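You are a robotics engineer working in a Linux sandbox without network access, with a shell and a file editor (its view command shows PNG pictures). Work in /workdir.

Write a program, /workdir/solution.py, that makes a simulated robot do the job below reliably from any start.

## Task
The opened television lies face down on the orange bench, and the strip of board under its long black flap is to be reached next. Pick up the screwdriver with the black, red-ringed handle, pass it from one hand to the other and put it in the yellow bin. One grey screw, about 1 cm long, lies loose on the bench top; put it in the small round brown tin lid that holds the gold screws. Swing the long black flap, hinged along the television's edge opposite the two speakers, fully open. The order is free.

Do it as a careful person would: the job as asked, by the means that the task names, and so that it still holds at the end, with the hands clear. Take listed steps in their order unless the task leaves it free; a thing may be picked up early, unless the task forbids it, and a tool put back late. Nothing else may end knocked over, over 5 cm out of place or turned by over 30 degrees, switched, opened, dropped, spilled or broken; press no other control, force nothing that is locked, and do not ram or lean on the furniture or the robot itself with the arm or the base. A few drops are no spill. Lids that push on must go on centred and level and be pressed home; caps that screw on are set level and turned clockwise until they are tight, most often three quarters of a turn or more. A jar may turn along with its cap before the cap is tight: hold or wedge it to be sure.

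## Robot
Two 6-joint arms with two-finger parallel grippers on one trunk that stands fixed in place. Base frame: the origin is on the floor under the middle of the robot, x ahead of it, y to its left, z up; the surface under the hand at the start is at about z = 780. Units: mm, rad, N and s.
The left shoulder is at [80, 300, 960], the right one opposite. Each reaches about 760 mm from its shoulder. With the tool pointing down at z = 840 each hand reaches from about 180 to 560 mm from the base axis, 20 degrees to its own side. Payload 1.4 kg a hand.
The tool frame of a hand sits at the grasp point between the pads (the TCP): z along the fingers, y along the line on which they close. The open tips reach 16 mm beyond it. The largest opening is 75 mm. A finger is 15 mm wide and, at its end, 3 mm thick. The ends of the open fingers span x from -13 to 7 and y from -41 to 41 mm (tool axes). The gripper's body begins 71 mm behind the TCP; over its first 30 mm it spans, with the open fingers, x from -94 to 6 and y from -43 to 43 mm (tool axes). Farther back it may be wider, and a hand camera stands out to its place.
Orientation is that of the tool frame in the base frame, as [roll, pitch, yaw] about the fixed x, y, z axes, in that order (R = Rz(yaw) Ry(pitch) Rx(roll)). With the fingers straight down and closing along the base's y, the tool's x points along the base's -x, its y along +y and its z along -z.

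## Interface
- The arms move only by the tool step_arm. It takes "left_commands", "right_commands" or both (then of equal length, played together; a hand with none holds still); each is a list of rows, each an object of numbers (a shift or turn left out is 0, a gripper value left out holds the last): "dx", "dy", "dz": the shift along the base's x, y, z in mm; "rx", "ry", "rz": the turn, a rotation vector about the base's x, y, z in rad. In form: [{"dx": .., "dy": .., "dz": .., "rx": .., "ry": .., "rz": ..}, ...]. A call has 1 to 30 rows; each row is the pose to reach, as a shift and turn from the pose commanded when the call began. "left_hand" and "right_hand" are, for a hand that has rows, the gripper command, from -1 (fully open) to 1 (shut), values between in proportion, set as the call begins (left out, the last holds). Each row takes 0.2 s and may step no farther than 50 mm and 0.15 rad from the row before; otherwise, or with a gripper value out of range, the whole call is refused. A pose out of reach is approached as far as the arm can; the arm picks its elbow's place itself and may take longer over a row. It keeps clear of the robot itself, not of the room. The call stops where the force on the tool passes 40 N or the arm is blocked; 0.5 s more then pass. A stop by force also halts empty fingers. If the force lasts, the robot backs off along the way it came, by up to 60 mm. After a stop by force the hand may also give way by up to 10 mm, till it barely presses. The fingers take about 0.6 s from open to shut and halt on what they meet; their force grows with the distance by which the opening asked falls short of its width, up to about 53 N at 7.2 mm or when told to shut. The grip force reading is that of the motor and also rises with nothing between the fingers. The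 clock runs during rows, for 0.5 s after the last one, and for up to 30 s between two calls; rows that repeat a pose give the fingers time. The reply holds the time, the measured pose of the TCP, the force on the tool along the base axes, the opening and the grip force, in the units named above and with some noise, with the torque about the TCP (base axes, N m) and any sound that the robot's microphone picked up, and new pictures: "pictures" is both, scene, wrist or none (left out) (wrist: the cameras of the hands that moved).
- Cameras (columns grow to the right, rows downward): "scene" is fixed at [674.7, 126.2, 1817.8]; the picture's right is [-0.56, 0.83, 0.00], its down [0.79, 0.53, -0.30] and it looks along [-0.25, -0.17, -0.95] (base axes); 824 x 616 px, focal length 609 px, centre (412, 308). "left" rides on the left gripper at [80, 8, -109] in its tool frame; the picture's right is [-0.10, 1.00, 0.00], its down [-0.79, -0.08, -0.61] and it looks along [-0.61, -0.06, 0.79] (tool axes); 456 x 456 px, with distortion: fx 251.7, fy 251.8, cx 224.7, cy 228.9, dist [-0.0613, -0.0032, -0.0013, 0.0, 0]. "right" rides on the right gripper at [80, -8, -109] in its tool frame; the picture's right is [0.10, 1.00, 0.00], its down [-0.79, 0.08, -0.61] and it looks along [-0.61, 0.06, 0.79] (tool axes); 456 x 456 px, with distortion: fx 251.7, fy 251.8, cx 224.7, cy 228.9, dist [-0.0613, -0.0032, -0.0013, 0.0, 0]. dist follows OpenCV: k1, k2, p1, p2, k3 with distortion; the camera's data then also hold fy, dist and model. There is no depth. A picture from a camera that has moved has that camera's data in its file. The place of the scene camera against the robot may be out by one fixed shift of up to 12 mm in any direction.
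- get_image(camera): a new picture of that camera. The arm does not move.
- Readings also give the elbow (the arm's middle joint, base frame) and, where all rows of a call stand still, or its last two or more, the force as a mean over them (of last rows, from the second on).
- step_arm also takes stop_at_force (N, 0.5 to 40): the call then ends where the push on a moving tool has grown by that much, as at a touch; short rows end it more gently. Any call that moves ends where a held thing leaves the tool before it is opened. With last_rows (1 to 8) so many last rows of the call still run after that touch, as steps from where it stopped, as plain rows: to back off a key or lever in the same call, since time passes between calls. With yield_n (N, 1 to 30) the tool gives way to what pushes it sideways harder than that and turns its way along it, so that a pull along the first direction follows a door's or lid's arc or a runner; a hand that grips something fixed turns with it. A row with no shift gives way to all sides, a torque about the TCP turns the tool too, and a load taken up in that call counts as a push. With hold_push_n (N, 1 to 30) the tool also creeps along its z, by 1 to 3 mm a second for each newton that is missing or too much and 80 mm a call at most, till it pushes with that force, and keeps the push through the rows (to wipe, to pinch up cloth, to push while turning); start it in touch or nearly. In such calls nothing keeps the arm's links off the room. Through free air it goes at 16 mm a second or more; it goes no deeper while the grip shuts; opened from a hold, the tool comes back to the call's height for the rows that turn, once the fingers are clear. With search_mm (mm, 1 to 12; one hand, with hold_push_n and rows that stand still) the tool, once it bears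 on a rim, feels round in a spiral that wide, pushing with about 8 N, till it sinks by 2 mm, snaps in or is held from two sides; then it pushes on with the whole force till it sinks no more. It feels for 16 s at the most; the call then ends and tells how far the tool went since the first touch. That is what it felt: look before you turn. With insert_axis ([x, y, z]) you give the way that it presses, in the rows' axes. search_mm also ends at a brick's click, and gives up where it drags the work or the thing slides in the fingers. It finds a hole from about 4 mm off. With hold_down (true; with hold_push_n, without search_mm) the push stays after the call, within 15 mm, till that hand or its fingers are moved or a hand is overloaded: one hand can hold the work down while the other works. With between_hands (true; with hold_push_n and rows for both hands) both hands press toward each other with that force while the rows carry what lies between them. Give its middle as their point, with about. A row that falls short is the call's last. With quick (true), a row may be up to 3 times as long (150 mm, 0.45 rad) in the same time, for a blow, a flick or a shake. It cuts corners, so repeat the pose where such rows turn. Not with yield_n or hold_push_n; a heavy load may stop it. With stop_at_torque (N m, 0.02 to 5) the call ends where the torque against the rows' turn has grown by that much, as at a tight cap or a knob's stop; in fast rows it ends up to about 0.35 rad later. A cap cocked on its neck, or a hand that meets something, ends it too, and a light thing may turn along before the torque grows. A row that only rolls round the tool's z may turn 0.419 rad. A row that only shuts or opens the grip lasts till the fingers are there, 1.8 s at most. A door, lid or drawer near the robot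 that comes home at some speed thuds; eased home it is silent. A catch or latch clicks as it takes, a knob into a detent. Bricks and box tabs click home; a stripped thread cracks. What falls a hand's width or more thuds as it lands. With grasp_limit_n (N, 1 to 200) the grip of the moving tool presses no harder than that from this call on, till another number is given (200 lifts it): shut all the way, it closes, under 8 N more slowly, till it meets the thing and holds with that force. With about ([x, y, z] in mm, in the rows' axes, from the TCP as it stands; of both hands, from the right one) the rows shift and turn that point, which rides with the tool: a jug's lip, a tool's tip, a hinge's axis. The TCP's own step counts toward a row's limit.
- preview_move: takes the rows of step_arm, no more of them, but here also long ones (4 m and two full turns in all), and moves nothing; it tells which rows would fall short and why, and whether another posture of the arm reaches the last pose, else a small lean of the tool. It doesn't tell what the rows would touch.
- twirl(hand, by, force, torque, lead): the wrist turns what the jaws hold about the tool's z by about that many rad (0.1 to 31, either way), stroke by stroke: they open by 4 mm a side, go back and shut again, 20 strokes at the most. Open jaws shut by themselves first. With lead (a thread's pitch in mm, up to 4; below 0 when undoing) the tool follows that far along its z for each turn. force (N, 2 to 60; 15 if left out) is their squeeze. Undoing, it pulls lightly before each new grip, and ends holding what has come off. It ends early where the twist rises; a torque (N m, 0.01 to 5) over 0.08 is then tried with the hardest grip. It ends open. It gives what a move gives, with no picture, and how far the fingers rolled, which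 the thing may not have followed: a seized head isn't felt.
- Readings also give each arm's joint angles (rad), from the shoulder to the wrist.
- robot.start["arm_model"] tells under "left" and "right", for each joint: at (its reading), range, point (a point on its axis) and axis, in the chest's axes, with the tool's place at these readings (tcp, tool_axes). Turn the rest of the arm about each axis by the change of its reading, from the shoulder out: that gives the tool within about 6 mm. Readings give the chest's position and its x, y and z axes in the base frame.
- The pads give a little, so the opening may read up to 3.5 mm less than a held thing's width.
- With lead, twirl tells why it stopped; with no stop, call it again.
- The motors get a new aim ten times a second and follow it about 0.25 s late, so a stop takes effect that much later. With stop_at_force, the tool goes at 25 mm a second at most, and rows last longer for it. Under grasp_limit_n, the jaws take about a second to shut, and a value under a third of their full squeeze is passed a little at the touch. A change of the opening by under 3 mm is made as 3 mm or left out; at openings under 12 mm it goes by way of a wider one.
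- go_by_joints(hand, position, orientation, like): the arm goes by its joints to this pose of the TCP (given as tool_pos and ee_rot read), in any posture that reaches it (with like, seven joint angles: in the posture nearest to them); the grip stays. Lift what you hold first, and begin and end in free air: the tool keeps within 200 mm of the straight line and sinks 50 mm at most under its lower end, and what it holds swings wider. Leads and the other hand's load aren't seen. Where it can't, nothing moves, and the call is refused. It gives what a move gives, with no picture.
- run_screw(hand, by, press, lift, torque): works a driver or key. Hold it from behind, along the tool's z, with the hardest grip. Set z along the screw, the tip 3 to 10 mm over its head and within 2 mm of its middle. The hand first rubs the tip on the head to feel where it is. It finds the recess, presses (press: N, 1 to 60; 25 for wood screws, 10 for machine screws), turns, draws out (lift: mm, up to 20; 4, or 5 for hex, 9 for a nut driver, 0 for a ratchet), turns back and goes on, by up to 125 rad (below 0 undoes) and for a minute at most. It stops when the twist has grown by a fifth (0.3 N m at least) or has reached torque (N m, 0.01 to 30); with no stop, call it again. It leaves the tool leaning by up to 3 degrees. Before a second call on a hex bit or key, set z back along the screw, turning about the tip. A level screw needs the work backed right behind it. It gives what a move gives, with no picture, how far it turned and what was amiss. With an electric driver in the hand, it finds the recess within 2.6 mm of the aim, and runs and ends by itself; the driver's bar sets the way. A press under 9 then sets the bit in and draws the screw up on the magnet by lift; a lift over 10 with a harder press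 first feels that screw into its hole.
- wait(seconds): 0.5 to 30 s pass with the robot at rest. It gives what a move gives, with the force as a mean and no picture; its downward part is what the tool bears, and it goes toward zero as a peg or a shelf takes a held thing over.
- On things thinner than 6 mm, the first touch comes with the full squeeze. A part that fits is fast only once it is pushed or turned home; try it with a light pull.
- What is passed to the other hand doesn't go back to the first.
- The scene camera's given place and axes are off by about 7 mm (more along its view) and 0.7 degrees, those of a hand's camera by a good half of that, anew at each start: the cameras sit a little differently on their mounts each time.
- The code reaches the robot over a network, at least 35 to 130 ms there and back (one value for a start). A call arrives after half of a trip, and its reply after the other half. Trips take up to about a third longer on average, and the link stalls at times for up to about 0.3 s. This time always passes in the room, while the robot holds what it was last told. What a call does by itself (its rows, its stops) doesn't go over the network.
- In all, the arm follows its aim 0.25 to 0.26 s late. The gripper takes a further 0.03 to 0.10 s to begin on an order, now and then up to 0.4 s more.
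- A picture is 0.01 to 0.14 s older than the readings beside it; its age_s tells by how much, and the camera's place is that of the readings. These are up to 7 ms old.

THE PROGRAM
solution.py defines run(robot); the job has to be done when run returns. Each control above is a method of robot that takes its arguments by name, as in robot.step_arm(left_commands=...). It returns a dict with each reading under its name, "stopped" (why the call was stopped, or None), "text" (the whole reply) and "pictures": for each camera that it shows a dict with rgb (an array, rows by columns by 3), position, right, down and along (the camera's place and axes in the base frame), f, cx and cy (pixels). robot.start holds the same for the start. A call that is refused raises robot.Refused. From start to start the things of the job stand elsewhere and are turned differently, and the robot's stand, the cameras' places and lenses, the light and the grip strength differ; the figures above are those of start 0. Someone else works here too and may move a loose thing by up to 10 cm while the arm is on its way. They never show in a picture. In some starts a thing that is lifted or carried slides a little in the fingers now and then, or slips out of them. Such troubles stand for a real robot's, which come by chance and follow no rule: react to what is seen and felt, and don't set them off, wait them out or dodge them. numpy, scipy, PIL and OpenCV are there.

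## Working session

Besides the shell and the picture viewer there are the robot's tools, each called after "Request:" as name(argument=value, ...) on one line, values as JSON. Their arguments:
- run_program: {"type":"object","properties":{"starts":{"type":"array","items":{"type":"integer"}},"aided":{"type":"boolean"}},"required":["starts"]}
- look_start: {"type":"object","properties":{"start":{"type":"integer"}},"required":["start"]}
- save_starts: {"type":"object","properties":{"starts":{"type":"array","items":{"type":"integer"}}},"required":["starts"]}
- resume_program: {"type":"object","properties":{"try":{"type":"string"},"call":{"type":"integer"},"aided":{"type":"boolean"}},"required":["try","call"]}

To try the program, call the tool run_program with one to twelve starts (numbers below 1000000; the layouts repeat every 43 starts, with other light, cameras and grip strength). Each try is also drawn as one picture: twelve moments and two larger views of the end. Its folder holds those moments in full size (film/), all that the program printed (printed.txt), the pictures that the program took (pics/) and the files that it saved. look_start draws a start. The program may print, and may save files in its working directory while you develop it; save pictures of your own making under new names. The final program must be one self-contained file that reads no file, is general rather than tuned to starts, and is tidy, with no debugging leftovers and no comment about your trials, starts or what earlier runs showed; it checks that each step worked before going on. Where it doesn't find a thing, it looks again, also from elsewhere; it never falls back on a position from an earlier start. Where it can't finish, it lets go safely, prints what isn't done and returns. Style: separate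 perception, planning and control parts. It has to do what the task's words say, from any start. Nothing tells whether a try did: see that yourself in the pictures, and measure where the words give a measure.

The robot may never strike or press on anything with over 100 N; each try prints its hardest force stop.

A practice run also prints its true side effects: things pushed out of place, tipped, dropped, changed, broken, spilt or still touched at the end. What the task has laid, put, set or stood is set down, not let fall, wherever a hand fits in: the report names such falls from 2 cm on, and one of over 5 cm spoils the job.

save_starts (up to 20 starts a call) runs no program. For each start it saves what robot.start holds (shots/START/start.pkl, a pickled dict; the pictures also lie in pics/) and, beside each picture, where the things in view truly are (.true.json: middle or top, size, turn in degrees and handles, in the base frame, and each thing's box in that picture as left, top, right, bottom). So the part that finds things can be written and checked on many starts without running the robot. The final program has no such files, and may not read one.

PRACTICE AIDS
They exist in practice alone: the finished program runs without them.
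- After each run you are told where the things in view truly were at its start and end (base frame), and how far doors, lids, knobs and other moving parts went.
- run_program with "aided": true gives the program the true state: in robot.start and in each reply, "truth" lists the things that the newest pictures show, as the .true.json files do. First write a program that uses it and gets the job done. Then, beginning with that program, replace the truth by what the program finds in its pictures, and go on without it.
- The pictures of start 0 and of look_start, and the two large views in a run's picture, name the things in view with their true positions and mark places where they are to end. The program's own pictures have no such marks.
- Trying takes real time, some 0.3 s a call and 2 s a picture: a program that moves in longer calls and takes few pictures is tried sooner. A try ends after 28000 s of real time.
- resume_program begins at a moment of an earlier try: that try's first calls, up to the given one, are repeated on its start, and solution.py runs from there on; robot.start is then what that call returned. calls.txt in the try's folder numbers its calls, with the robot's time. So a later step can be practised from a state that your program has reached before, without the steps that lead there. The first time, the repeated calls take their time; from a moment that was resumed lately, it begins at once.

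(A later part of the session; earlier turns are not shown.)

```bash
cd /workdir && cat src/e_control.py src/c_things.py
```

```text
# =================================================================================================
# Control
# =================================================================================================

class Trouble(Exception):
    """A step that did not work out."""


class Halted(Trouble):
    """The robot ended a move by itself."""


class Arm:
    """Moves one arm to true poses, against its joints' friction and reading errors."""

    FRICTION = np.array([4, 13, 10, 7, 3, 5]) * 1e-3     # how far each joint trails its command
    STILL = 0.0006                                       # joint changes below this are left out
    MOST_ROWS, LONGEST_ROW = 30, 36
    TOUCH_STEP = 2.0

    def __init__(self, rig, side):
        self.rig, self.side = rig, side
        self.chain = rig.map.chains[side]
        self.posture = Posture(self.chain.home)
        self.sense()
        self.command = self.posture.q
        self.friction, self.sag = self.FRICTION.copy(), np.zeros(6)
        self.drive = np.zeros(6)                         # the way each joint was last driven
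        self.shut, self.load = False, []

    def reading(self, name):
        return self.rig.readings[f"{self.side}_{name}"]

    def read_pose(self):
        return Pose(np.array(self.reading("tool_pos"), float),
                    Rotation.from_euler("xyz", self.reading("ee_rot")).as_matrix())

    def sense(self):
        q = np.array(self.reading("joint angles"))[Chain.JOINTS]
        tool, read = self.chain.pose(q), self.read_pose()
        miss = np.r_[read.p - tool.p, rotation_vector(read.R @ tool.R.T)]
        weights = np.repeat([1 / 0.1, 1 / 0.0005], 3)
        J = weights[:, None] * self.chain.jacobian(q)
        q = q + np.linalg.solve(J.T @ J + np.eye(6) / 0.001 ** 2, J.T @ (weights * miss))
        self.posture = self.posture.moved_to(q)

    @property
    def opening(self):
        return float(self.reading("opening"))

    @property
    def holding(self):
        return self.shut and self.opening > 0.8

    @property
    def force(self):
        readings = self.rig.readings
        return np.array(readings.get(f"{self.side}_mean force", self.reading("contact_force")))

    @property
    def error(self):
        return self.rig.map.joint_error(self.side, self.posture)

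    @property
    def pose(self):
        return self.chain.pose(self.posture.q + self.error)

    def solve(self, goal):
        """Joint readings that put the tool truly at `goal`, or None."""
        error = self.error
        q = self.chain.solve(goal, self.posture.q, error)
        return self.chain.solve(goal, self.chain.home, error) if q is None else q

    def reaches(self, goal):
        """Whether `goal` is in reach with room to spare for corrections."""
        q = self.solve(goal)
        return q is not None and self.chain.slack(q) > 0.12 and q[2] > 0.75

    def _play(self, targets, **options):
        """Sends joint commands as rows."""
        commands = []
        for a, b in zip([self.command] + targets, targets):
            commands += list(np.linspace(a, b, int(self.chain.distance(a, b) / self.LONGEST_ROW) + 2)[1:])
        for first in range(0, len(commands), self.MOST_ROWS):
            part = commands[first:first + self.MOST_ROWS]
            origin, rows = self.chain.pose(self.command), []
            for pose in map(self.chain.pose, part):
                change = np.r_[pose.p - origin.p, rotation_vector(pose.R @ origin.R.T)]
                rows.append(dict(zip(("dx", "dy", "dz", "rx", "ry", "rz"), map(float, change))))
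            reply = self.rig.call("step_arm", **{f"{self.side}_commands": rows}, **options)
            self.command = part[-1]
            reasons = [reply["stopped"]] + [f"{key}: {reply[key]}" for key in reply if "reach" in key]
            if any(reasons):
                self.command, self.drive = self.posture.q + self.sag, np.zeros(6)
                raise Halted("; ".join(filter(None, reasons)))

    def move(self, goal, speed=130.0, learn=True):
        """Takes the fingers' ends to `goal` on a straight line, at about `speed` mm/s."""
        first, last, error, tip = self.posture.q, self.solve(goal), self.error, self.pose.tip
        if last is None:
            raise Trouble(f"the {self.side} hand cannot reach {np.round(goal.tip)}")
        count = int(max(np.linalg.norm(goal.tip - tip) / 25, abs(last - first).max() / 0.15)) + 2
        shares, corners, posture = np.linspace(0, 1, count), [first], self.posture
        for share in shares[1:]:
            q = first + share * (last - first)
            pose = Pose.of_tip(tip + share * (goal.tip - tip), self.chain.pose(q + error).R)
            straight = self.chain.solve(pose, q, error)
            corners.append(q if straight is None else straight)
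            posture = posture.moved_to(corners[-1])
        change = self.rig.map.joint_error(self.side, posture) - error
        self._follow(corners - np.outer(shares, change), speed, learn)

    def _follow(self, corners, speed, learn):
        """Each joint's command leads it by what friction takes; that is learnt from the readings."""
        lengths = [self.chain.distance(a, b) + 1e-6 for a, b in zip(corners, corners[1:])]
        way = np.r_[0, np.cumsum(lengths)]
        count = int(np.ceil(way[-1] / (0.2 * speed)))
        steps = np.ones(count) if count < 2 else np.r_[0.5, np.ones(count - 1), 0.4, 0.15]
        stations = np.cumsum(steps) / steps.sum() * way[-1]
        path = np.array([np.interp(stations, way, joint) for joint in corners.T]).T

        lead, anchor, sense = self.command - self.posture.q, self.posture.q, np.zeros(6)
        commands = []
        for q in path:
            moves = abs(q - anchor) > self.STILL
            sense = np.where(moves, np.sign(q - anchor), sense)
            anchor = np.where(moves, q, anchor)
            lead = np.where(moves, self.sag + sense * self.friction, lead)
            commands.append(q + lead)
        self.drive = np.where(sense, sense, self.drive)
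        self._play(commands + commands[-1:])
        if learn:
            short = np.clip((corners[-1] - self.posture.q) * abs(sense), -0.02, 0.02)
            self.sag = self.sag + 0.4 * short
            self.friction = np.clip(self.friction + 0.2 * sense * short,
                                    0.3 * self.FRICTION, 2.5 * self.FRICTION)

    def settle(self, goal, tolerance):
        if np.linalg.norm(self.pose.tip - goal.tip) > tolerance:
            self.move(goal, 50)

    def nudge(self, shift):
        """Shifts the command as it stands; returns how far the fingers' ends followed."""
        before = self.chain.pose(self.posture.q).tip
        jacobian = self.chain.jacobian(self.posture.q + self.error, self.pose.tip)
        change = np.linalg.solve(jacobian, np.r_[shift, 0, 0, 0])
        drive = np.where(abs(change) > self.STILL, np.sign(change), self.drive)
        change, self.drive = change + 0.8 * (drive - self.drive) * self.friction, drive
        self._play([self.command + change] * 2)
        return self.chain.pose(self.posture.q).tip - before

    def creep(self, goal, direction, step):
        """Takes the fingers' ends along a line to the point `goal`; False if they are held back."""
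        gains = []
        while (ahead := (goal - self.pose.tip) @ direction) > 0.3 * step:
            aside = goal - self.pose.tip - ahead * direction
            aside *= np.clip(np.linalg.norm(aside) - 0.8, 0, 0.5 * step) / (np.linalg.norm(aside) + 1e-6)
            stride = max(min(step, ahead), step / 2)
            gains.append(self.nudge(stride * direction + aside) @ direction / stride)
            under_way = sum(gains) > 1.2 or len(gains) > 6
            if under_way and len(gains) > 2 and sum(gains[-2:]) < 0.45:
                note('    held back', np.round(gains, 1))
                return False
        return True

    def touch_down(self, most, above=None):
        """Sinks, towards the point `above` if given, till something holds the hand back (True)."""
        tip = self.pose.tip
        x, y, _ = tip if above is None else above
        return not self.creep(np.array([x, y, tip[2] - most]), -UP, self.TOUCH_STEP)

    def grip(self, opening):
        """Sets the opening; 0 shuts the fingers on what is between them."""
        self.shut, self.load = opening == 0, []
        command = float(np.clip(1 - 2 * opening / FULL_OPENING, -1, 1))
        self._play([self.command] * 4, **{f"{self.side}_hand": command})

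    def look(self, register=True):
        picture = self.rig.call("get_image", camera=self.side)["pictures"][self.side]
        pieces = hand_pieces(self.opening) + self.load
        return self.rig.map.add_hand(View(self.side, picture), self.posture, pieces, register)


class Rig:
    """The robot's two arms, its readings and its map."""

    def __init__(self, robot):
        self.robot = robot
        self.readings = dict(robot.start)
        self.map = Map({side: Chain(robot.start, side) for side in ("left", "right")})
        self.left, self.right = self.arms = Arm(self, "left"), Arm(self, "right")
        for arm in self.arms:
            camera = View(arm.side, robot.start["pictures"][arm.side]).pose
            self.map.mounts[arm.side] = arm.read_pose().inverse() @ camera

    def call(self, control, **arguments):
        try:
            reply = getattr(self.robot, control)(**arguments)
        except self.robot.Refused as refusal:
            raise Trouble(f"{control} was refused: {refusal}") from refusal
        if "t" in reply:
            self.readings = dict(reply)
            for arm in self.arms:
                arm.sense()
        return reply

    def look(self):
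        picture = self.call("get_image", camera="scene")["pictures"]["scene"]
        return self.map.add_scene(View("scene", picture))


# =================================================================================================
# Perception: the things
# =================================================================================================

def circle(radius, z, count=24):
    return np.array([radius * heading(a) + z * UP for a in np.arange(count) * 2 * np.pi / count])


@dataclass(frozen=True)
class Sighting:
    pose: Pose
    contrast: float         # mean over the whole outline
    seen: float             # share of the outline that is in view

    @property
    def clarity(self):
        return self.contrast / max(self.seen, 0.3)


class Shape:
    """A convex thing that lies flat and stands out by its colour."""

    corners: np.ndarray
    LEAST_CLARITY: float
    LEAST_SEEN = 0.5
    WIDTHS = (8, 4, 2)

    def likeness(self, view):
        raise NotImplementedError

    def guesses(self, view):
        raise NotImplementedError

    def fit(self, views, guesses):
        """The best pose next to any of the guesses, from coarse to fine."""
        radius = np.linalg.norm(self.corners[:, :2], axis=1).max()
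        height = guesses[0].p[2]
        images = [(view, self.likeness(view), view.free) for view in views]

        def pose(x):
            return Pose.flat([x[0], x[1], height], x[2] / radius)

        def score(x):
            corners = pose(x).apply(self.corners)
            return sum(outline.contrast(corners) for outline in outlines) / len(views)

        trials = [np.r_[guess.p[:2], guess.yaw * radius] for guess in guesses]
        for width in self.WIDTHS:
            outlines = [Outline(*image, max(1.3, width / image[0].pixel_size(guesses[0].p)))
                        for image in images]
            peaks = sorted((climb(score, x, width) for x in trials), key=lambda peak: -peak[1])
            trials = [x for x, _ in peaks[:4]]
        best = pose(trials[0])
        seen = np.mean([outline.steps(best.apply(self.corners))[1] for outline in outlines])
        return Sighting(best, peaks[0][1], float(seen))

    def find(self, view, expected=None):
        """The thing's pose in a view, or None."""
        guesses = ([expected] if expected else []) + self.guesses(view)
        if not guesses:
            return None
        sighting = self.fit([view], guesses)
        good = sighting.clarity > self.LEAST_CLARITY and sighting.seen > self.LEAST_SEEN
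        return sighting.pose if good else None


def stands_out(view, likeness, area, z, inside, around, yaws=(0.0,)):
    """The pose at which the points `inside` most exceed all groups of points `around` but one."""
    image = blurred(view.sample(likeness, area.points(z)), 1.0)

    def mean_at(points, yaw):
        cells = np.round(points[:, :2] @ rotation(UP * yaw)[:2, :2].T / area.step).astype(int)
        half = abs(cells).max(0)
        kernel = np.zeros(2 * half + 1, np.float32)
        np.add.at(kernel, tuple((cells + half).T), 1 / len(cells))
        return cv2.filter2D(image, -1, kernel, borderType=cv2.BORDER_CONSTANT)

    scores = np.array([mean_at(inside, yaw) - np.sort([mean_at(g, yaw) for g in around], 0)[-2]
                       for yaw in yaws])
    turn, row, column = np.unravel_index(scores.argmax(), scores.shape)
    return area.point(row, column, z), yaws[turn]


class Bin(Shape):
    """Its x runs along its length, towards the low end."""

    HALF_LENGTH, HALF_WIDTH, HEIGHT, WALL = 88, 62, 75, 3
    LEAST_CLARITY = 0.35
    WIDTHS = (20, 8, 3)
    corners = np.vstack([grid([-88, 0, 88], [-62, 0, 62], [0, 55]),
                         grid([-88, -36, 16, 68], [-62, 0, 62], [75])])

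    def likeness(self, view):
        return view.colours.yellow

    def guesses(self, view):
        count, _, boxes, middles = cv2.connectedComponentsWithStats(view.yellow_patches)
        if count < 2:
            return []
        places = view.on_plane(middles[1:], BENCH_Z + self.HEIGHT / 2)
        sizes = boxes[1:, cv2.CC_STAT_AREA] * view.pixel_size(places) ** 2 * WORKSPACE.holds(places)
        x, y, _ = places[sizes.argmax()]
        turns = np.arange(12) * 30 * DEG
        return [Pose.flat([x, y, BENCH_Z], yaw) for yaw in turns] if sizes.max() > 5000 else []


class Lid:
    """Known by the two circles of its rim and its floor; on bare wood its colour tells little."""

    RADIUS, HEIGHT = 25, 9
    FLOOR_Z = BENCH_Z + 1
    RANGE = Area(290, 760, -580, 80, 1.25)
    LEAST_ROUNDNESS = 0.4
    LEAST_GREYNESS = 0.05

    @classmethod
    def roundness(cls, view, area, z, radius):
        """For each place, how well the edges in the plane `z` follow a circle about it."""
        points = area.points(z)
        image = view.sample(np.log(view.rgb.astype(np.float32) + 15), points)
        down, across = np.gradient(blurred(image, 0.7), area.step, axis=(0, 1))
        edges = ((down + 1j * across) ** 2).sum(2) / ((down ** 2 + across ** 2).sum(2) + 0.06 ** 2)
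        edges *= cv2.erode(view.sample(view.free, points), disc(2))
        half = int((radius + 4) / area.step)
        x, y = np.mgrid[-half:half + 1, -half:half + 1] * area.step
        ring = np.exp(-(np.hypot(x, y) - radius) ** 2 / 2)
        kernel = ring / ring.sum() * np.exp(2j * np.arctan2(y, x))
        return sum(cv2.filter2D(part(edges), -1, part(kernel)) for part in (np.real, np.imag))

    @classmethod
    def rate(cls, view, area):
        colours = view.colours
        brown = band(colours.hue, 15, 70, 5) * band(colours.saturation, 0.12, 0.85, 0.08)
        brown = blurred(view.sample(brown * (1 - colours.orange * (colours.hue < 22)),
                                    area.points(cls.FLOOR_Z)), 10 / area.step)
        rim = cls.roundness(view, area, BENCH_Z + cls.HEIGHT, cls.RADIUS - 0.5)
        floor = cls.roundness(view, area, cls.FLOOR_Z, cls.RADIUS - 0.5)
        return (rim + floor) / 2 * ramp(brown, 0.1, 0.4)

    @classmethod
    def find(cls, view, area=RANGE):
        """The middle of the lid's floor, or None."""
        for _ in range(2):
            rating = cls.rate(view, area)
            place = area.point(*np.unravel_index(rating.argmax(), rating.shape), cls.FLOOR_Z)
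            area = Area.around(place, 40, 0.7)
        cls.last = rating.max()
        return place if rating.max() > cls.LEAST_ROUNDNESS else None

    @classmethod
    def greyness(cls, view, place):
        """How much the greyest spot in the lid stands out from the brown and the gold."""
        red, _, blue = cv2.split(np.log(view.colours.rgb + 0.05))
        points = Area.around(place, cls.RADIUS + 5, 0.5).points(cls.FLOOR_Z + 4)
        inside = np.linalg.norm((points - place)[..., :2], axis=-1) < cls.RADIUS - 3
        inside &= cv2.erode(view.sample(view.free, points), disc(5)) > 0
        grey = blurred(view.sample(blue - red, points), 2.5)[inside]
        return float(grey.max() - np.median(grey)) if inside.any() else 0.0


class Flap(Shape):
    """Its origin is the middle of the hinge, its y the hinge's axis; x points off the television."""

    HALF_LENGTH, WIDTH = 160, 31
    HINGE_Z = BENCH_Z + 24
    SHUT, OPEN = 15 * DEG, 145 * DEG
    LEAST_CLARITY = 0.25
    LEAST_SEEN = 0.35

    def __init__(self, angle=SHUT):
        self.corners = np.array([self.across(angle, radius) + y * Y_AXIS for radius in (0, self.WIDTH)
                                 for y in np.linspace(-self.HALF_LENGTH, self.HALF_LENGTH, 5)])

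    @staticmethod
    def across(angle, radius):
        return radius * np.array([-np.cos(angle), 0, np.sin(angle)])

    @classmethod
    def is_open(cls, views, pose):
        """When open, it hides the cloth that lies behind the television."""
        points = pose.apply([[cls.across(cls.OPEN, radius) + y * Y_AXIS for y in range(-150, 151, 5)]
                             for radius in (20, 23, 26)])
        seen = sum(view.sample(view.free, points).sum() for view in views)
        cloth = sum(view.sample(view.colours.teal * view.free, points).sum() for view in views)
        note('flap seen', seen, cloth)
        return cloth < 0.3 * seen

    def likeness(self, view):
        red, green, _ = cv2.split(blurred(view.rgb.astype(np.float32), 0.7) + 8)
        neutral = ramp(red / green, 0.65, 0.9) * ramp(-red / green, -1.6, -1.3)
        return neutral * ramp(-view.colours.value / view.colours.light, -0.7, -0.45)

    def guesses(self, view):
        along = np.arange(-150, 151, 6)
        ends = [grid([-8, 0, 8], side * np.array([168, 174])) for side in (-1, 1)]
        sides = [grid([u], half) for u in (-34, 26) for half in np.split(along[1:], 2)]
        place, yaw = stands_out(view, self.likeness(view) * view.free, Area(450, 830, -150, 640, 3.0),
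                                self.HINGE_Z + 4, grid([-8, 0, 8], along), ends + sides,
                                np.arange(-24, 25, 3) * DEG)
        hinge = place + heading(yaw) * self.WIDTH / 2
        return [Pose.flat([*hinge[:2], self.HINGE_Z], yaw)]


class Screwdriver:
    """Known by the red rings of its black handle. Its x runs from the butt to the tip."""

    LENGTH, HANDLE, RADIUS = 129, 89, 9.5
    RINGS = np.array([2.0, 32.0, 54.5, 87.5])
    RING_RADII = np.array([8.0, 7.5, 5.8, 5.3])
    BLACK = np.array([12.0, 22.0, 43.0, 66.0, 76.0])
    PIECES = [grid([0, HANDLE], [-9.5, 9.5], [-9.5, 9.5]), grid([HANDLE, LENGTH], [-2, 2], [-2, 2])]

    @staticmethod
    def pose(butt, direction):
        x = unit(direction)
        y = unit(np.cross(UP, x))
        return Pose(np.array(butt, float), np.array([x, y, np.cross(x, y)]).T)

    @classmethod
    def ring_pixels(cls, view, pose):
        """Where the middles of the rings' visible halves are seen."""
        axis = pose.R[:, 0]
        middles = pose.p + np.outer(cls.RINGS, axis)
        outward = view.pose.p - middles
        outward -= np.outer(outward @ axis, axis)
        outward /= np.linalg.norm(outward, axis=1, keepdims=True)
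        return view.project(middles + outward * (cls.RING_RADII * np.pi / 4)[:, None])

    @staticmethod
    def red_spots(view, whole=True):
        """Column, row and length of each red spot; with `whole`, of those wholly in view."""
        red = view.colours.red
        labels, count = ndimage.label(red > 0.3)
        hidden = cv2.dilate(1 - view.free, disc(1), borderValue=1) * whole
        index = np.arange(1, count + 1)
        sizes = ndimage.sum(red, labels, index)
        index = index[(sizes > 1) & (sizes < 1500) & (ndimage.sum(hidden, labels, index) == 0)]
        members, spots = ndimage.value_indices(labels, ignore_value=0), []
        for label in index:
            pixels, weights = np.array(members[label][::-1]), red[members[label]]
            spread = np.linalg.eigvalsh(np.cov(pixels, aweights=weights, bias=True))[1]
            spots.append([*np.average(pixels, 1, weights), np.sqrt(12 * spread + 1)])
        return np.reshape(spots, (-1, 3))

    @classmethod
    def paired(cls, view, pose, spots, reach):
        """Indices of the rings that have a red spot within `reach` mm, and those spots."""
        if not len(spots):
            return np.zeros(0, int), spots
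        gaps, nearest = cKDTree(spots[:, :2]).query(cls.ring_pixels(view, pose))
        rings = np.flatnonzero(gaps * view.pixel_size(pose.p) < reach)
        return rings, spots[nearest[rings]]

    @classmethod
    def find(cls, view, height):
        """The pose of the screwdriver if it lies level at about this height, else None.

        Of the two inner rings, the one nearer to the butt is the wider.
        """
        spots = cls.red_spots(view)
        if len(spots) < 3:
            return None
        places = view.on_plane(spots[:, :2], height + 5) - 5 * UP
        dark = ramp(-view.colours.value / view.colours.light, -0.6, -0.4)
        best, least_miss = None, 2.5
        for i, j in permutations(range(len(spots)), 2):
            span = places[j] - places[i]
            spaced = 0.75 < np.linalg.norm(span) / (cls.RINGS[2] - cls.RINGS[1]) < 1.3
            if not (spaced and 0.98 < spots[i, 2] / spots[j, 2] < 1.8):
                continue
            pose = cls.pose(places[i] - unit(span) * cls.RINGS[1], span)
            if len(cls.paired(view, pose, spots, 11)[0]) < 3:
                continue
            pose = cls.fit([view], pose, [20, 20, 12, 20, 3])
            rings, seen = cls.paired(view, pose, spots, 11)
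            black = view.sample(dark, pose.apply(np.outer(cls.BLACK, X_AXIS))[None], 1.0).mean()
            if len(rings) < 3 or black < 0.7:
                continue
            miss = np.linalg.norm(cls.ring_pixels(view, pose)[rings] - seen[:, :2], axis=1).mean()
            if miss < least_miss:
                best, least_miss = pose, miss
        return best

    @classmethod
    def fit(cls, views, guess, slack, whole=True):
        """Refines a pose by the rings that the views show.

        `slack` is how far it may be off: along the guess's three axes, and by how much the
        handle's two ends may differ along its y and z.
        """
        pairs = [(view, *cls.paired(view, guess, cls.red_spots(view, whole), 11)) for view in views]

        def pose(x):
            half = np.r_[cls.HANDLE, x[3:]] / 2
            middle = x[:3] + X_AXIS * cls.HANDLE / 2
            return cls.pose(guess.apply(middle - half), guess.R @ half)

        def misses(x):
            return np.concatenate([(cls.ring_pixels(view, pose(x))[rings] - spots[:, :2]).ravel()
                                   for view, rings, spots in pairs] + [x / slack])

        return pose(optimize.least_squares(misses, np.zeros(5), loss="soft_l1").x)

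    @classmethod
    def track(cls, view, guess, slack):
        """The pose near `guess`, though it may have slid lengthwise, that a view shows; or None."""
        spots, best, best_score = cls.red_spots(view, whole=False), None, 0.9
        for slide in (0, -9, 9, -18, 18):
            pose = cls.fit([view], guess.shifted(slide * guess.R[:, 0]), slack, whole=False)
            rings, seen = cls.paired(view, pose, spots, 4)
            misses = np.linalg.norm(cls.ring_pixels(view, pose)[rings] - seen[:, :2], axis=1)
            moved = np.linalg.norm(pose.p - guess.p) + 50 * np.linalg.norm(pose.R[:, 0] - guess.R[:, 0])
            score = np.sum(1 / (1 + misses ** 2 / 9)) - moved / 40
            if score > best_score:
                best, best_score = pose, score
                cls.last = (rings, misses.round(1), round(moved, 1))
        return best


@dataclass(frozen=True)
class Speck:
    """A small grey spot on the bench: the screw if it stands proud, else a mark in the paint."""
    place: np.ndarray
    strength: float
    views: int
    bare: float             # share of the bench's own colours around it

    SURE = 0.1

    @property
    def merit(self):
        proud = band(self.place[2] - BENCH_Z, 2.5, 9.5, 1.5)
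        return (min(self.strength, 0.12) * (0.1 + proud) * ramp(self.views, 0.5, 3)
                * ramp(self.bare, 0.4, 0.9))


class Screw:
    LENGTH, HEAD_HEIGHT = 10, 5
    SIZE = 2.1                  # scale of the spot that its head makes
    HEIGHTS = BENCH_Z + np.arange(-3, 11.0)

    @classmethod
    def spottiness(cls, view, area, z):
        """Round spots that are greyer, but no lighter, than what is around them."""
        red, _, blue = cv2.split(np.log(view.rgb.astype(np.float32) + 12))
        points = area.points(z)
        grey = blurred(view.sample(blue - 1.8 * red, points), cls.SIZE / area.step)
        (xx, xy), (_, yy) = (np.gradient(slope, area.step) for slope in np.gradient(grey, area.step))
        return cls.SIZE ** 2 * (-(xx + yy) / 2 - np.hypot((xx - yy) / 2, xy))

    @classmethod
    def weight(cls, view, area, z, hiding):
        """How much a view tells about each place: nothing where it is hidden, little from afar."""
        points = area.points(z)
        hidden = view.outline(hiding, 2) | view.yellow_patches | np.uint8(view.colours.teal > 0.5)
        free = view.sample(view.free & ~hidden, points)
        return cv2.erode(free, disc(5 / area.step)) / view.pixel_size(points) ** 2

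    @classmethod
    def specks(cls, views, area, hiding, allowed, count=12):
        """The strongest spots in an area, each at the height at which the views agree on it."""
        z = BENCH_Z + 5
        weights = np.array([cls.weight(view, area, z, hiding) for view in views])
        spots = np.array([cls.spottiness(view, area, z) for view in views])
        mean = (weights * spots).sum(0) / (weights.sum(0) + 0.3)
        peaks = (mean == cv2.dilate(mean, disc(5 / area.step))) & allowed(area.points(z))
        rows, columns = np.nonzero(peaks)
        strongest = np.argsort(-mean[rows, columns])[:count]
        return [cls.examine([view for view, w in zip(views, weights[:, row, column]) if w],
                            area.point(row, column, z))
                for row, column in zip(rows[strongest], columns[strongest]) if mean[row, column] > 0]

    @classmethod
    def spot(cls, view, expected, reach):
        """Place and strength of the strongest spot within `reach` of where the screw is expected."""
        area = Area.around(expected, reach + 9, 0.4)
        points = area.points(expected[2])
        apart = np.linalg.norm(points - expected, axis=-1)
        spots = cls.spottiness(view, area, expected[2]) * (apart < reach)
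        return points[np.unravel_index(spots.argmax(), spots.shape)], float(spots.max())

    @classmethod
    def examine(cls, views, place):
        area = Area.around(place, 14, 0.5)
        weights = [view.pixel_size(place) ** -2 for view in views]
        stack = np.array([np.average([cls.spottiness(view, area, z) for view in views], 0, weights)
                          for z in cls.HEIGHTS])[:, 16:-16, 16:-16]
        level, row, column = np.unravel_index(stack.argmax(), stack.shape)
        place = area.point(row + 16, column + 16, cls.HEIGHTS[level])
        around = (np.vstack([circle(7, BENCH_Z), circle(10, BENCH_Z)]) + place * [1, 1, 0])[None]
        bare = np.max([view.sample(view.colours.bench, around)[0] for view in views], 0).mean()
        return Speck(place, stack.max(), len(views), float(bare))
```

```bash
cd /workdir && cat runs/015_start1/printed.txt | cut -c1-260; ls runs/015_start1 runs/015_start1/pics | head -150 | tr '\n' ' '; cat dev/rec.py dev/crop.py dev/cache.py
```

```text
layout [712.  225.7 804. ] [ 527.  -382.2  780. ] [ 631.9 -234.4  781. ] [ 0.4 -0.2 -0.3 -0.7  2.9 -0.6] [ 0.2 -0.  -0.3 -2.5 -2.4 -4.5]
specks [ 436. -228.  789.] s0.036 v4 b1.00 0.028; [ 547. -128.  787.] s0.025 v6 b1.00 0.028; [ 657. -484.  780.] s0.055 v2 b1.00 0.003; [ 416. -164.  777.] s0.010 v4 b1.00 0.001;
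specks [ 655. -483.  785.] s0.056 v3 b1.00 0.062; [ 635. -318.  782.] s0.051 v3 b1.00 0.022; [ 437. -228.  790.] s0.037 v4 b1.00 0.016; [ 633. -334.  786.] s0.175 v1 b0.70 0.016;
grasp [ 655.3 -482.9  784.2] [ 0.5 -0.3 -0.8] 147.9030986459134 14.266718180377328
aim [ 656.9 -482.7  836.2] [ 650.4 -484.   785. ] 0.006
Trouble: the screw is not where it was seen
specks [487. -72. 783.] s0.077 v6 b1.00 0.059; [ 516. -188.  787.] s0.023 v5 b1.00 0.025; [ 438. -230.  785.] s0.021 v3 b1.00 0.023; [471. -73. 782.] s0.022 v7 b1.00 0.010;
specks [487. -72. 783.] s0.079 v6 b1.00 0.061; [ 610. -390.  784.] s0.113 v1 b0.96 0.025; [ 600. -412.  788.] s0.131 v1 b0.70 0.016; [ 601. -412.  788.] s0.112 v1 b0.68 0.014;
Trouble: the right hand has no clear way to [488. -72. 786.]
specks [485. -74. 785.] s0.046 v4 b1.00 0.050; [ 437. -228.  790.] s0.048 v4 b1.00 0.021; [ 662. -482.  789.] s0.077 v1 b1.00 0.012; [ 425. -532.  788.] s0.014 v2 b1.00 0.009;
specks [485. -74. 785.] s0.047 v4 b1.00 0.052; [ 438. -230.  784.] s0.045 v4 b1.00 0.049; [ 721. -162.  785.] s0.047 v8 b0.73 0.035; [ 658. -444.  787.] s0.182 v1 b0.62 0.012;
Trouble: the right hand has no clear way to [486. -74. 786.]
specks [ 438. -230.  783.] s0.043 v4 b1.00 0.033; [ 547. -106.  786.] s0.022 v7 b1.00 0.024; [ 547. -106.  783.] s0.020 v7 b1.00 0.016; [ 490. -133.  782.] s0.018 v6 b1.00 0.008;
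specks [ 438. -230.  783.] s0.042 v4 b1.00 0.033; [ 654. -480.  787.] s0.061 v3 b1.00 0.027; [ 637. -344.  785.] s0.103 v1 b1.00 0.023; [ 568. -499.  789.] s0.183 v1 b0.79 0.014;
grasp [ 437.5 -230.   780. ] [ 0.  0. -1.] -154.50713893424822 23.248783929829248
aim [ 441.  -228.6  831.4] [ 438.9 -226.6  785. ] 0.058
aim [ 440.4 -228.2  803.1] [ 439.3 -225.8  785. ] 0.07
    held back [ 0.9  1.5  0.7 -0.   0.1]
in tool [ 0.5 -0.3 13.2] lowest 782.172185701047
opening 4.4
release [ 633.6 -233.3  785.1] [ 0.5 -0.1 -0.9] 150.8983551332249 808.0
lid [ 632.4 -232.6  781. ] 0.7940558 4.4
lid [ 632.4 -232.6  781. ] 0.7474961 4.4
    held back [ 1.7  1.1  1.4  0.1 -0.1]
at [ 2.1 -0.5  5.8]
grey in lid 0.38
sd [553.   28.4 809.1] -149.11773956568624 grasp [492.2  -8.8 803.8] [ 0.2 -0.1 -1. ] 32.63604389240724
  seen [552.3  29.6 809.2] -148.85999664000835 -0.895643424604796
  seen [552.2  29.7 809.6] -148.70688543912416 -0.9859047226264342
    held back [ 0.9  0.8  0.  -0. ]
  at [1.9 0.1 3.5]
  clasp [68.8 -1.3 26.2] 14.1
  inspect 14.1 [68.8 -0.  26.2] (array([70.7,  1.4, 26.1]), array([-56.4,  -0.9, -10.2]), (array([0, 1, 2]), array([0.4, 0.1, 0.3]), 3.4))
handover [499.5  -9.2 851.4] [-0.1 -0.8 -0.6] [ 0.5  0.7 -0.4] 881.4143968532217
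  inspect 14.1 [70.7  1.4 26.1] (array([71. ,  0.4, 25.4]), array([-56.5,  -0.7,  -9.4]), (array([0, 1, 2]), array([0.1, 0.1, 0.1]), 2.0))
  offered [428.7  -7.4 838.6] (array([-9. , -0.9, -6.1]), array([56. , -1.3, 12. ]), (array([0, 1, 2]), array([0.7, 1.7, 0.3]), 13.2))
  offered [419.7  -8.2 832.5] (array([-4.1, -0.1, -0.1]), array([56.2, -1.5, 10.8]), (array([0, 1, 2, 3]), array([1.1, 3.4, 1. , 2.7]), 5.1))
  offered [415.6  -8.3 832.4] (array([-2.3,  0.6, -2.1]), array([55.8, -2.2, 13. ]), (array([0, 1, 2]), array([0.7, 4.4, 0.8]), 5.2))
  clasp [14.4  1.4  0. ] 18.5
  inspect 18.5 [14.4  0.   0. ] (array([-0.5,  2.4, -6.5]), array([-44.6,   0.7,  36. ]), (array([0, 1, 2, 3]), array([0.3, 2. , 1.5, 6.8]), 31.7))
Trouble: the right hand has no clear way to [ 565. -329.  791.]
  inspect 18.5 [-0.5  2.4 -6.5] (array([-14.9,   1.6,   1.5]), array([-39.9,   3. ,  41. ]), (array([0, 1, 2, 3]), array([0.3, 0.5, 0.4, 0.3]), 22.9))
Trouble: the right hand has no clear way to [ 575. -319.  789.]
  inspect 18.5 [-14.9   1.6   1.5] (array([-15.1,   1.6,   1.6]), array([-39.8,   3. ,  41.1]), (array([0, 1, 2, 3]), array([0.1, 0.5, 0.5, 0.1]), 0.3))
Trouble: the right hand has no clear way to [ 575. -319.  789.]
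  inspect 18.5 [-15.1   1.6   1.6] (array([-15.2,   1.6,   1.7]), array([-39.8,   3. ,  41.1]), (array([0, 1, 2, 3]), array([0.1, 0.5, 0.5, 0.1]), 0.2))
Trouble: the right hand has no clear way to [ 576. -318.  789.]
  inspect 18.5 [-15.2   1.6   1.7] (array([-15.4,   1.6,   1.8]), array([-39.8,   3. ,  41.1]), (array([0, 1, 2, 3]), array([0.1, 0.5, 0.5, 0.1]), 0.2))
Trouble: the right hand has no clear way to [ 576. -318.  789.]
  inspect 18.5 [-15.4   1.6   1.8] (array([-15.4,   1.6,   1.9]), array([-39.8,   3. ,  41.1]), (array([0, 1, 2, 3]), array([0.1, 0.5, 0.5, 0.1]), 0.2))
Trouble: the right hand has no clear way to [ 576. -318.  789.]
  inspect 18.5 [-15.4   1.6   1.9] (array([-15.6,   1.6,   2. ]), array([-39.8,   3. ,  41.1]), (array([0, 1, 2, 3]), array([0.1, 0.5, 0.5, 0.1]), 0.2))
Trouble: the right hand has no clear way to [ 576. -318.  789.]
  inspect 18.5 [-15.6   1.6   2. ] (array([-15.7,   1.6,   2.1]), array([-39.8,   3. ,  41.1]), (array([0, 1, 2, 3]), array([0.1, 0.5, 0.5, 0.1]), 0.2))
Trouble: the right hand has no clear way to [ 576. -318.  789.]
    held back [ 0.   0.2  0.1 -0.1 -0.   0.3  0.1]
flap [712.  225.7 804. ] [712.3 233.9 804. ] -> [706.3 234.8 804. ] 5.684515071422064 0.38833508186467913 0.6909719705581665
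    held back [ 1.3  1.6  1.5  0.8  0.6 -0.  -0. ]
level 2.711839293246044 [-53.8  -1.6  -1.3]
in [-41.3   0.1   1.9] [-3.4 -0.3  2.2]
arc 5/23 22/21 36/22 51/22 59/21 70/22 82/22 95/25 108/24 122/26 124/24 128/22 133/20 136/21 142/19 142/22 149/19 150/19 150/21
flap seen 169 0.0
Not done: the screwdriver is not in the yellow bin.
runs/015_start1: calls.txt film film.png log.pkl pics printed.txt solution.py  runs/015_start1/pics: 000_left.json 000_left.png 000_right.json 000_right.png 000_scene.json 000_scene.png 006_scene.json 006_scene.png 008_left.json 008_left.png 011_left.json 011_left.png 013_left.json 013_left.png 016_left.json 016_left.png 021_right.json 021_right.png 023_right.json 023_right.png 026_right.json 026_right.png 028_right.json 028_right.png 033_right.json 033_right.png 035_right.json 035_right.png 038_right.json 038_right.png 040_right.json 040_right.png 043_right.json 043_right.png 045_right.json 045_right.png 048_right.json 048_right.png 050_right.json 050_right.png 051_scene.json 051_scene.png 054_right.json 054_right.png 056_right.json 056_right.png 059_right.json 059_right.png 061_right.json 061_right.png 062_scene.json 062_scene.png 066_scene.json 066_scene.png 068_right.json 068_right.png 072_right.json 072_right.png 074_right.json 074_right.png 076_right.json 076_right.png 079_right.json 079_right.png 081_right.json 081_right.png 083_right.json 083_right.png 086_right.json 086_right.png 088_right.json 088_right.png 089_scene.json 089_scene.png 091_right.json 091_right.png 095_right.json 095_right.png 097_right.json 097_right.png 100_right.json 100_right.png 101_scene.json 101_scene.png 103_right.json 103_right.png 106_right.json 106_right.png 108_right.json 108_right.png 110_right.json 110_right.png 113_right.json 113_right.png 115_right.json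 115_right.png 117_right.json 117_right.png 120_right.json 120_right.png 121_scene.json 121_scene.png 123_right.json 123_right.png 126_right.json 126_right.png 128_right.json 128_right.png 130_right.json 130_right.png 131_scene.json 131_scene.png 133_right.json 133_right.png 136_right.json 136_right.png 138_right.json 138_right.png 140_right.json 140_right.png 142_right.json 142_right.png 145_right.json 145_right.png 147_right.json 147_right.png 149_right.json 149_right.png 150_scene.json 150_scene.png 152_right.json 152_right.png 154_right.json 154_right.png 157_right.json 157_right.png 159_right.json 159_right.png 160_scene.json 160_scene.png import pickle, time, traceback
class Rec:
    "records every call, for offline replay"
    def __init__(s,robot):
        s._r=robot; s.start=robot.start; s.Refused=robot.Refused; s.log=[]
    def __getattr__(s,n):
        f=getattr(s._r,n)
        def g(**k):
            o=f(**k); s.log.append((n,k,o)); return o
        return g
    def save(s): pickle.dump((s.start,s.log),open('log.pkl','wb'))
class Replay:
    class Refused(Exception): pass
    class End(BaseException): pass
        s.start,s.log=pickle.load(open(path,'rb')); s.i=0
    def __getattr__(s,n):
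        def g(**k):
            if s.i>=len(s.log): raise s.End()
            m,kk,o=s.log[s.i]
            if m!=n: print('replay diverged at',s.i,n,m); raise s.End()
            s.i+=1; return o
        return g
import sys,glob,cv2,numpy as np
# crop.py run cam first last cols [x0 y0 w h scale]
run,cam,a,b,cols=sys.argv[1:6]; a,b,cols=int(a),int(b),int(cols)
x0,y0,w,h,k=map(float,sys.argv[6:11]) if len(sys.argv)>6 else (0,0,456,456,.7)
x0,y0,w,h=map(int,(x0,y0,w,h))
F=[f for f in sorted(glob.glob(f'/workdir/runs/{run}/pics/*_{cam}.png')) if a<=int(f.split('/')[-1][:3])<=b]
I=[]
for f in F:
    im=cv2.resize(cv2.imread(f)[y0:y0+h,x0:x0+w],None,fx=k,fy=k,interpolation=cv2.INTER_CUBIC if k>1 else cv2.INTER_AREA)
    cv2.putText(im,f.split('/')[-1][:-4],(3,14),0,.5,(255,255,255)); I.append(im)
cols=min(cols,len(I))
while len(I)%cols: I.append(I[0]*0)
cv2.imwrite('/workdir/v/m.png',np.vstack([np.hstack(I[i:i+cols]) for i in range(0,len(I),cols)])); print(len(F))
import sys,glob,pickle,os; sys.path.insert(0,'/workdir/dev')
from core import *
from rec import Replay
np.set_printoptions(precision=2,suppress=True,linewidth=170)
def rebuild(d):
    "map from all pictures of a log, without the job's logic"
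    r=Replay(d+'/log.pkl'); rig=Rig(r); T={}
    for n,k,o in [(0,0,r.start)]+r.log:
        for t in o.get('truth',[]):
            nm=t['name']
            if nm=='spare screw' and t['tilt']>10: nm='gold'
            T.setdefault(nm,t)
    while r.i<len(r.log):
        n,k,o=r.log[r.i]
        if n!='get_image': rig.call(n,**k)
        elif k['camera']=='scene': rig.look()
        else:
            getattr(rig,k['camera']).look()
            if len(rig.map.views_of(k['camera']))==4: rig.map.calibrate(k['camera'])
    return rig,T
if __name__=='__main__':
  for d in sorted(glob.glob('/workdir/runs/00[78]_*')):
    rig,T=rebuild(d); M=rig.map
    if 'start1' in d[-6:]: T={'spare screw':{'centre':[426,-234,784]},'tin lid':{'centre':[621,-243,784]},'salvage bin':{'centre':[514,-390,817],'yaw':-22},'black cross-head screwdriver':{'centre':[487,-14,807]},'source board cover':{'pivot':[704,216,804]}}
    pickle.dump((rig.map,T),open(f'/workdir/dev/map{d.split("start")[1]}.pkl','wb'))
    print(d[-7:],len(M.landmarks),M.on_bench.sum(),[int((v.features.landmarks>=0).sum()) for v in M.views],round(M.front-T['source board cover']['pivot'][0]+654))
    print('   ',rig.left.error/DEG,rig.right.error/DEG,M.views[0].error[:3],M.views[0].error[3:]/DEG)
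    P=Pose.flat(T['source board cover']['pivot'],5*DEG); L=P.local(M.landmarks); z=M.landmarks[:,2]
    cl=(L[:,0]>25)&(L[:,0]<120)&(abs(L[:,1])<250); c2=(L[:,1]<-305)&(L[:,1]>-360)&(L[:,0]>-120)&(L[:,0]<0); tv=(L[:,0]<-45)&(L[:,0]>-110)&(abs(L[:,1])<250)
    print('    z cloth far',np.percentile(z[cl],[25,50,75]),'cloth right',np.percentile(z[c2],[25,50,75]),'tv',np.percentile(z[tv],[10,25,50]))
```

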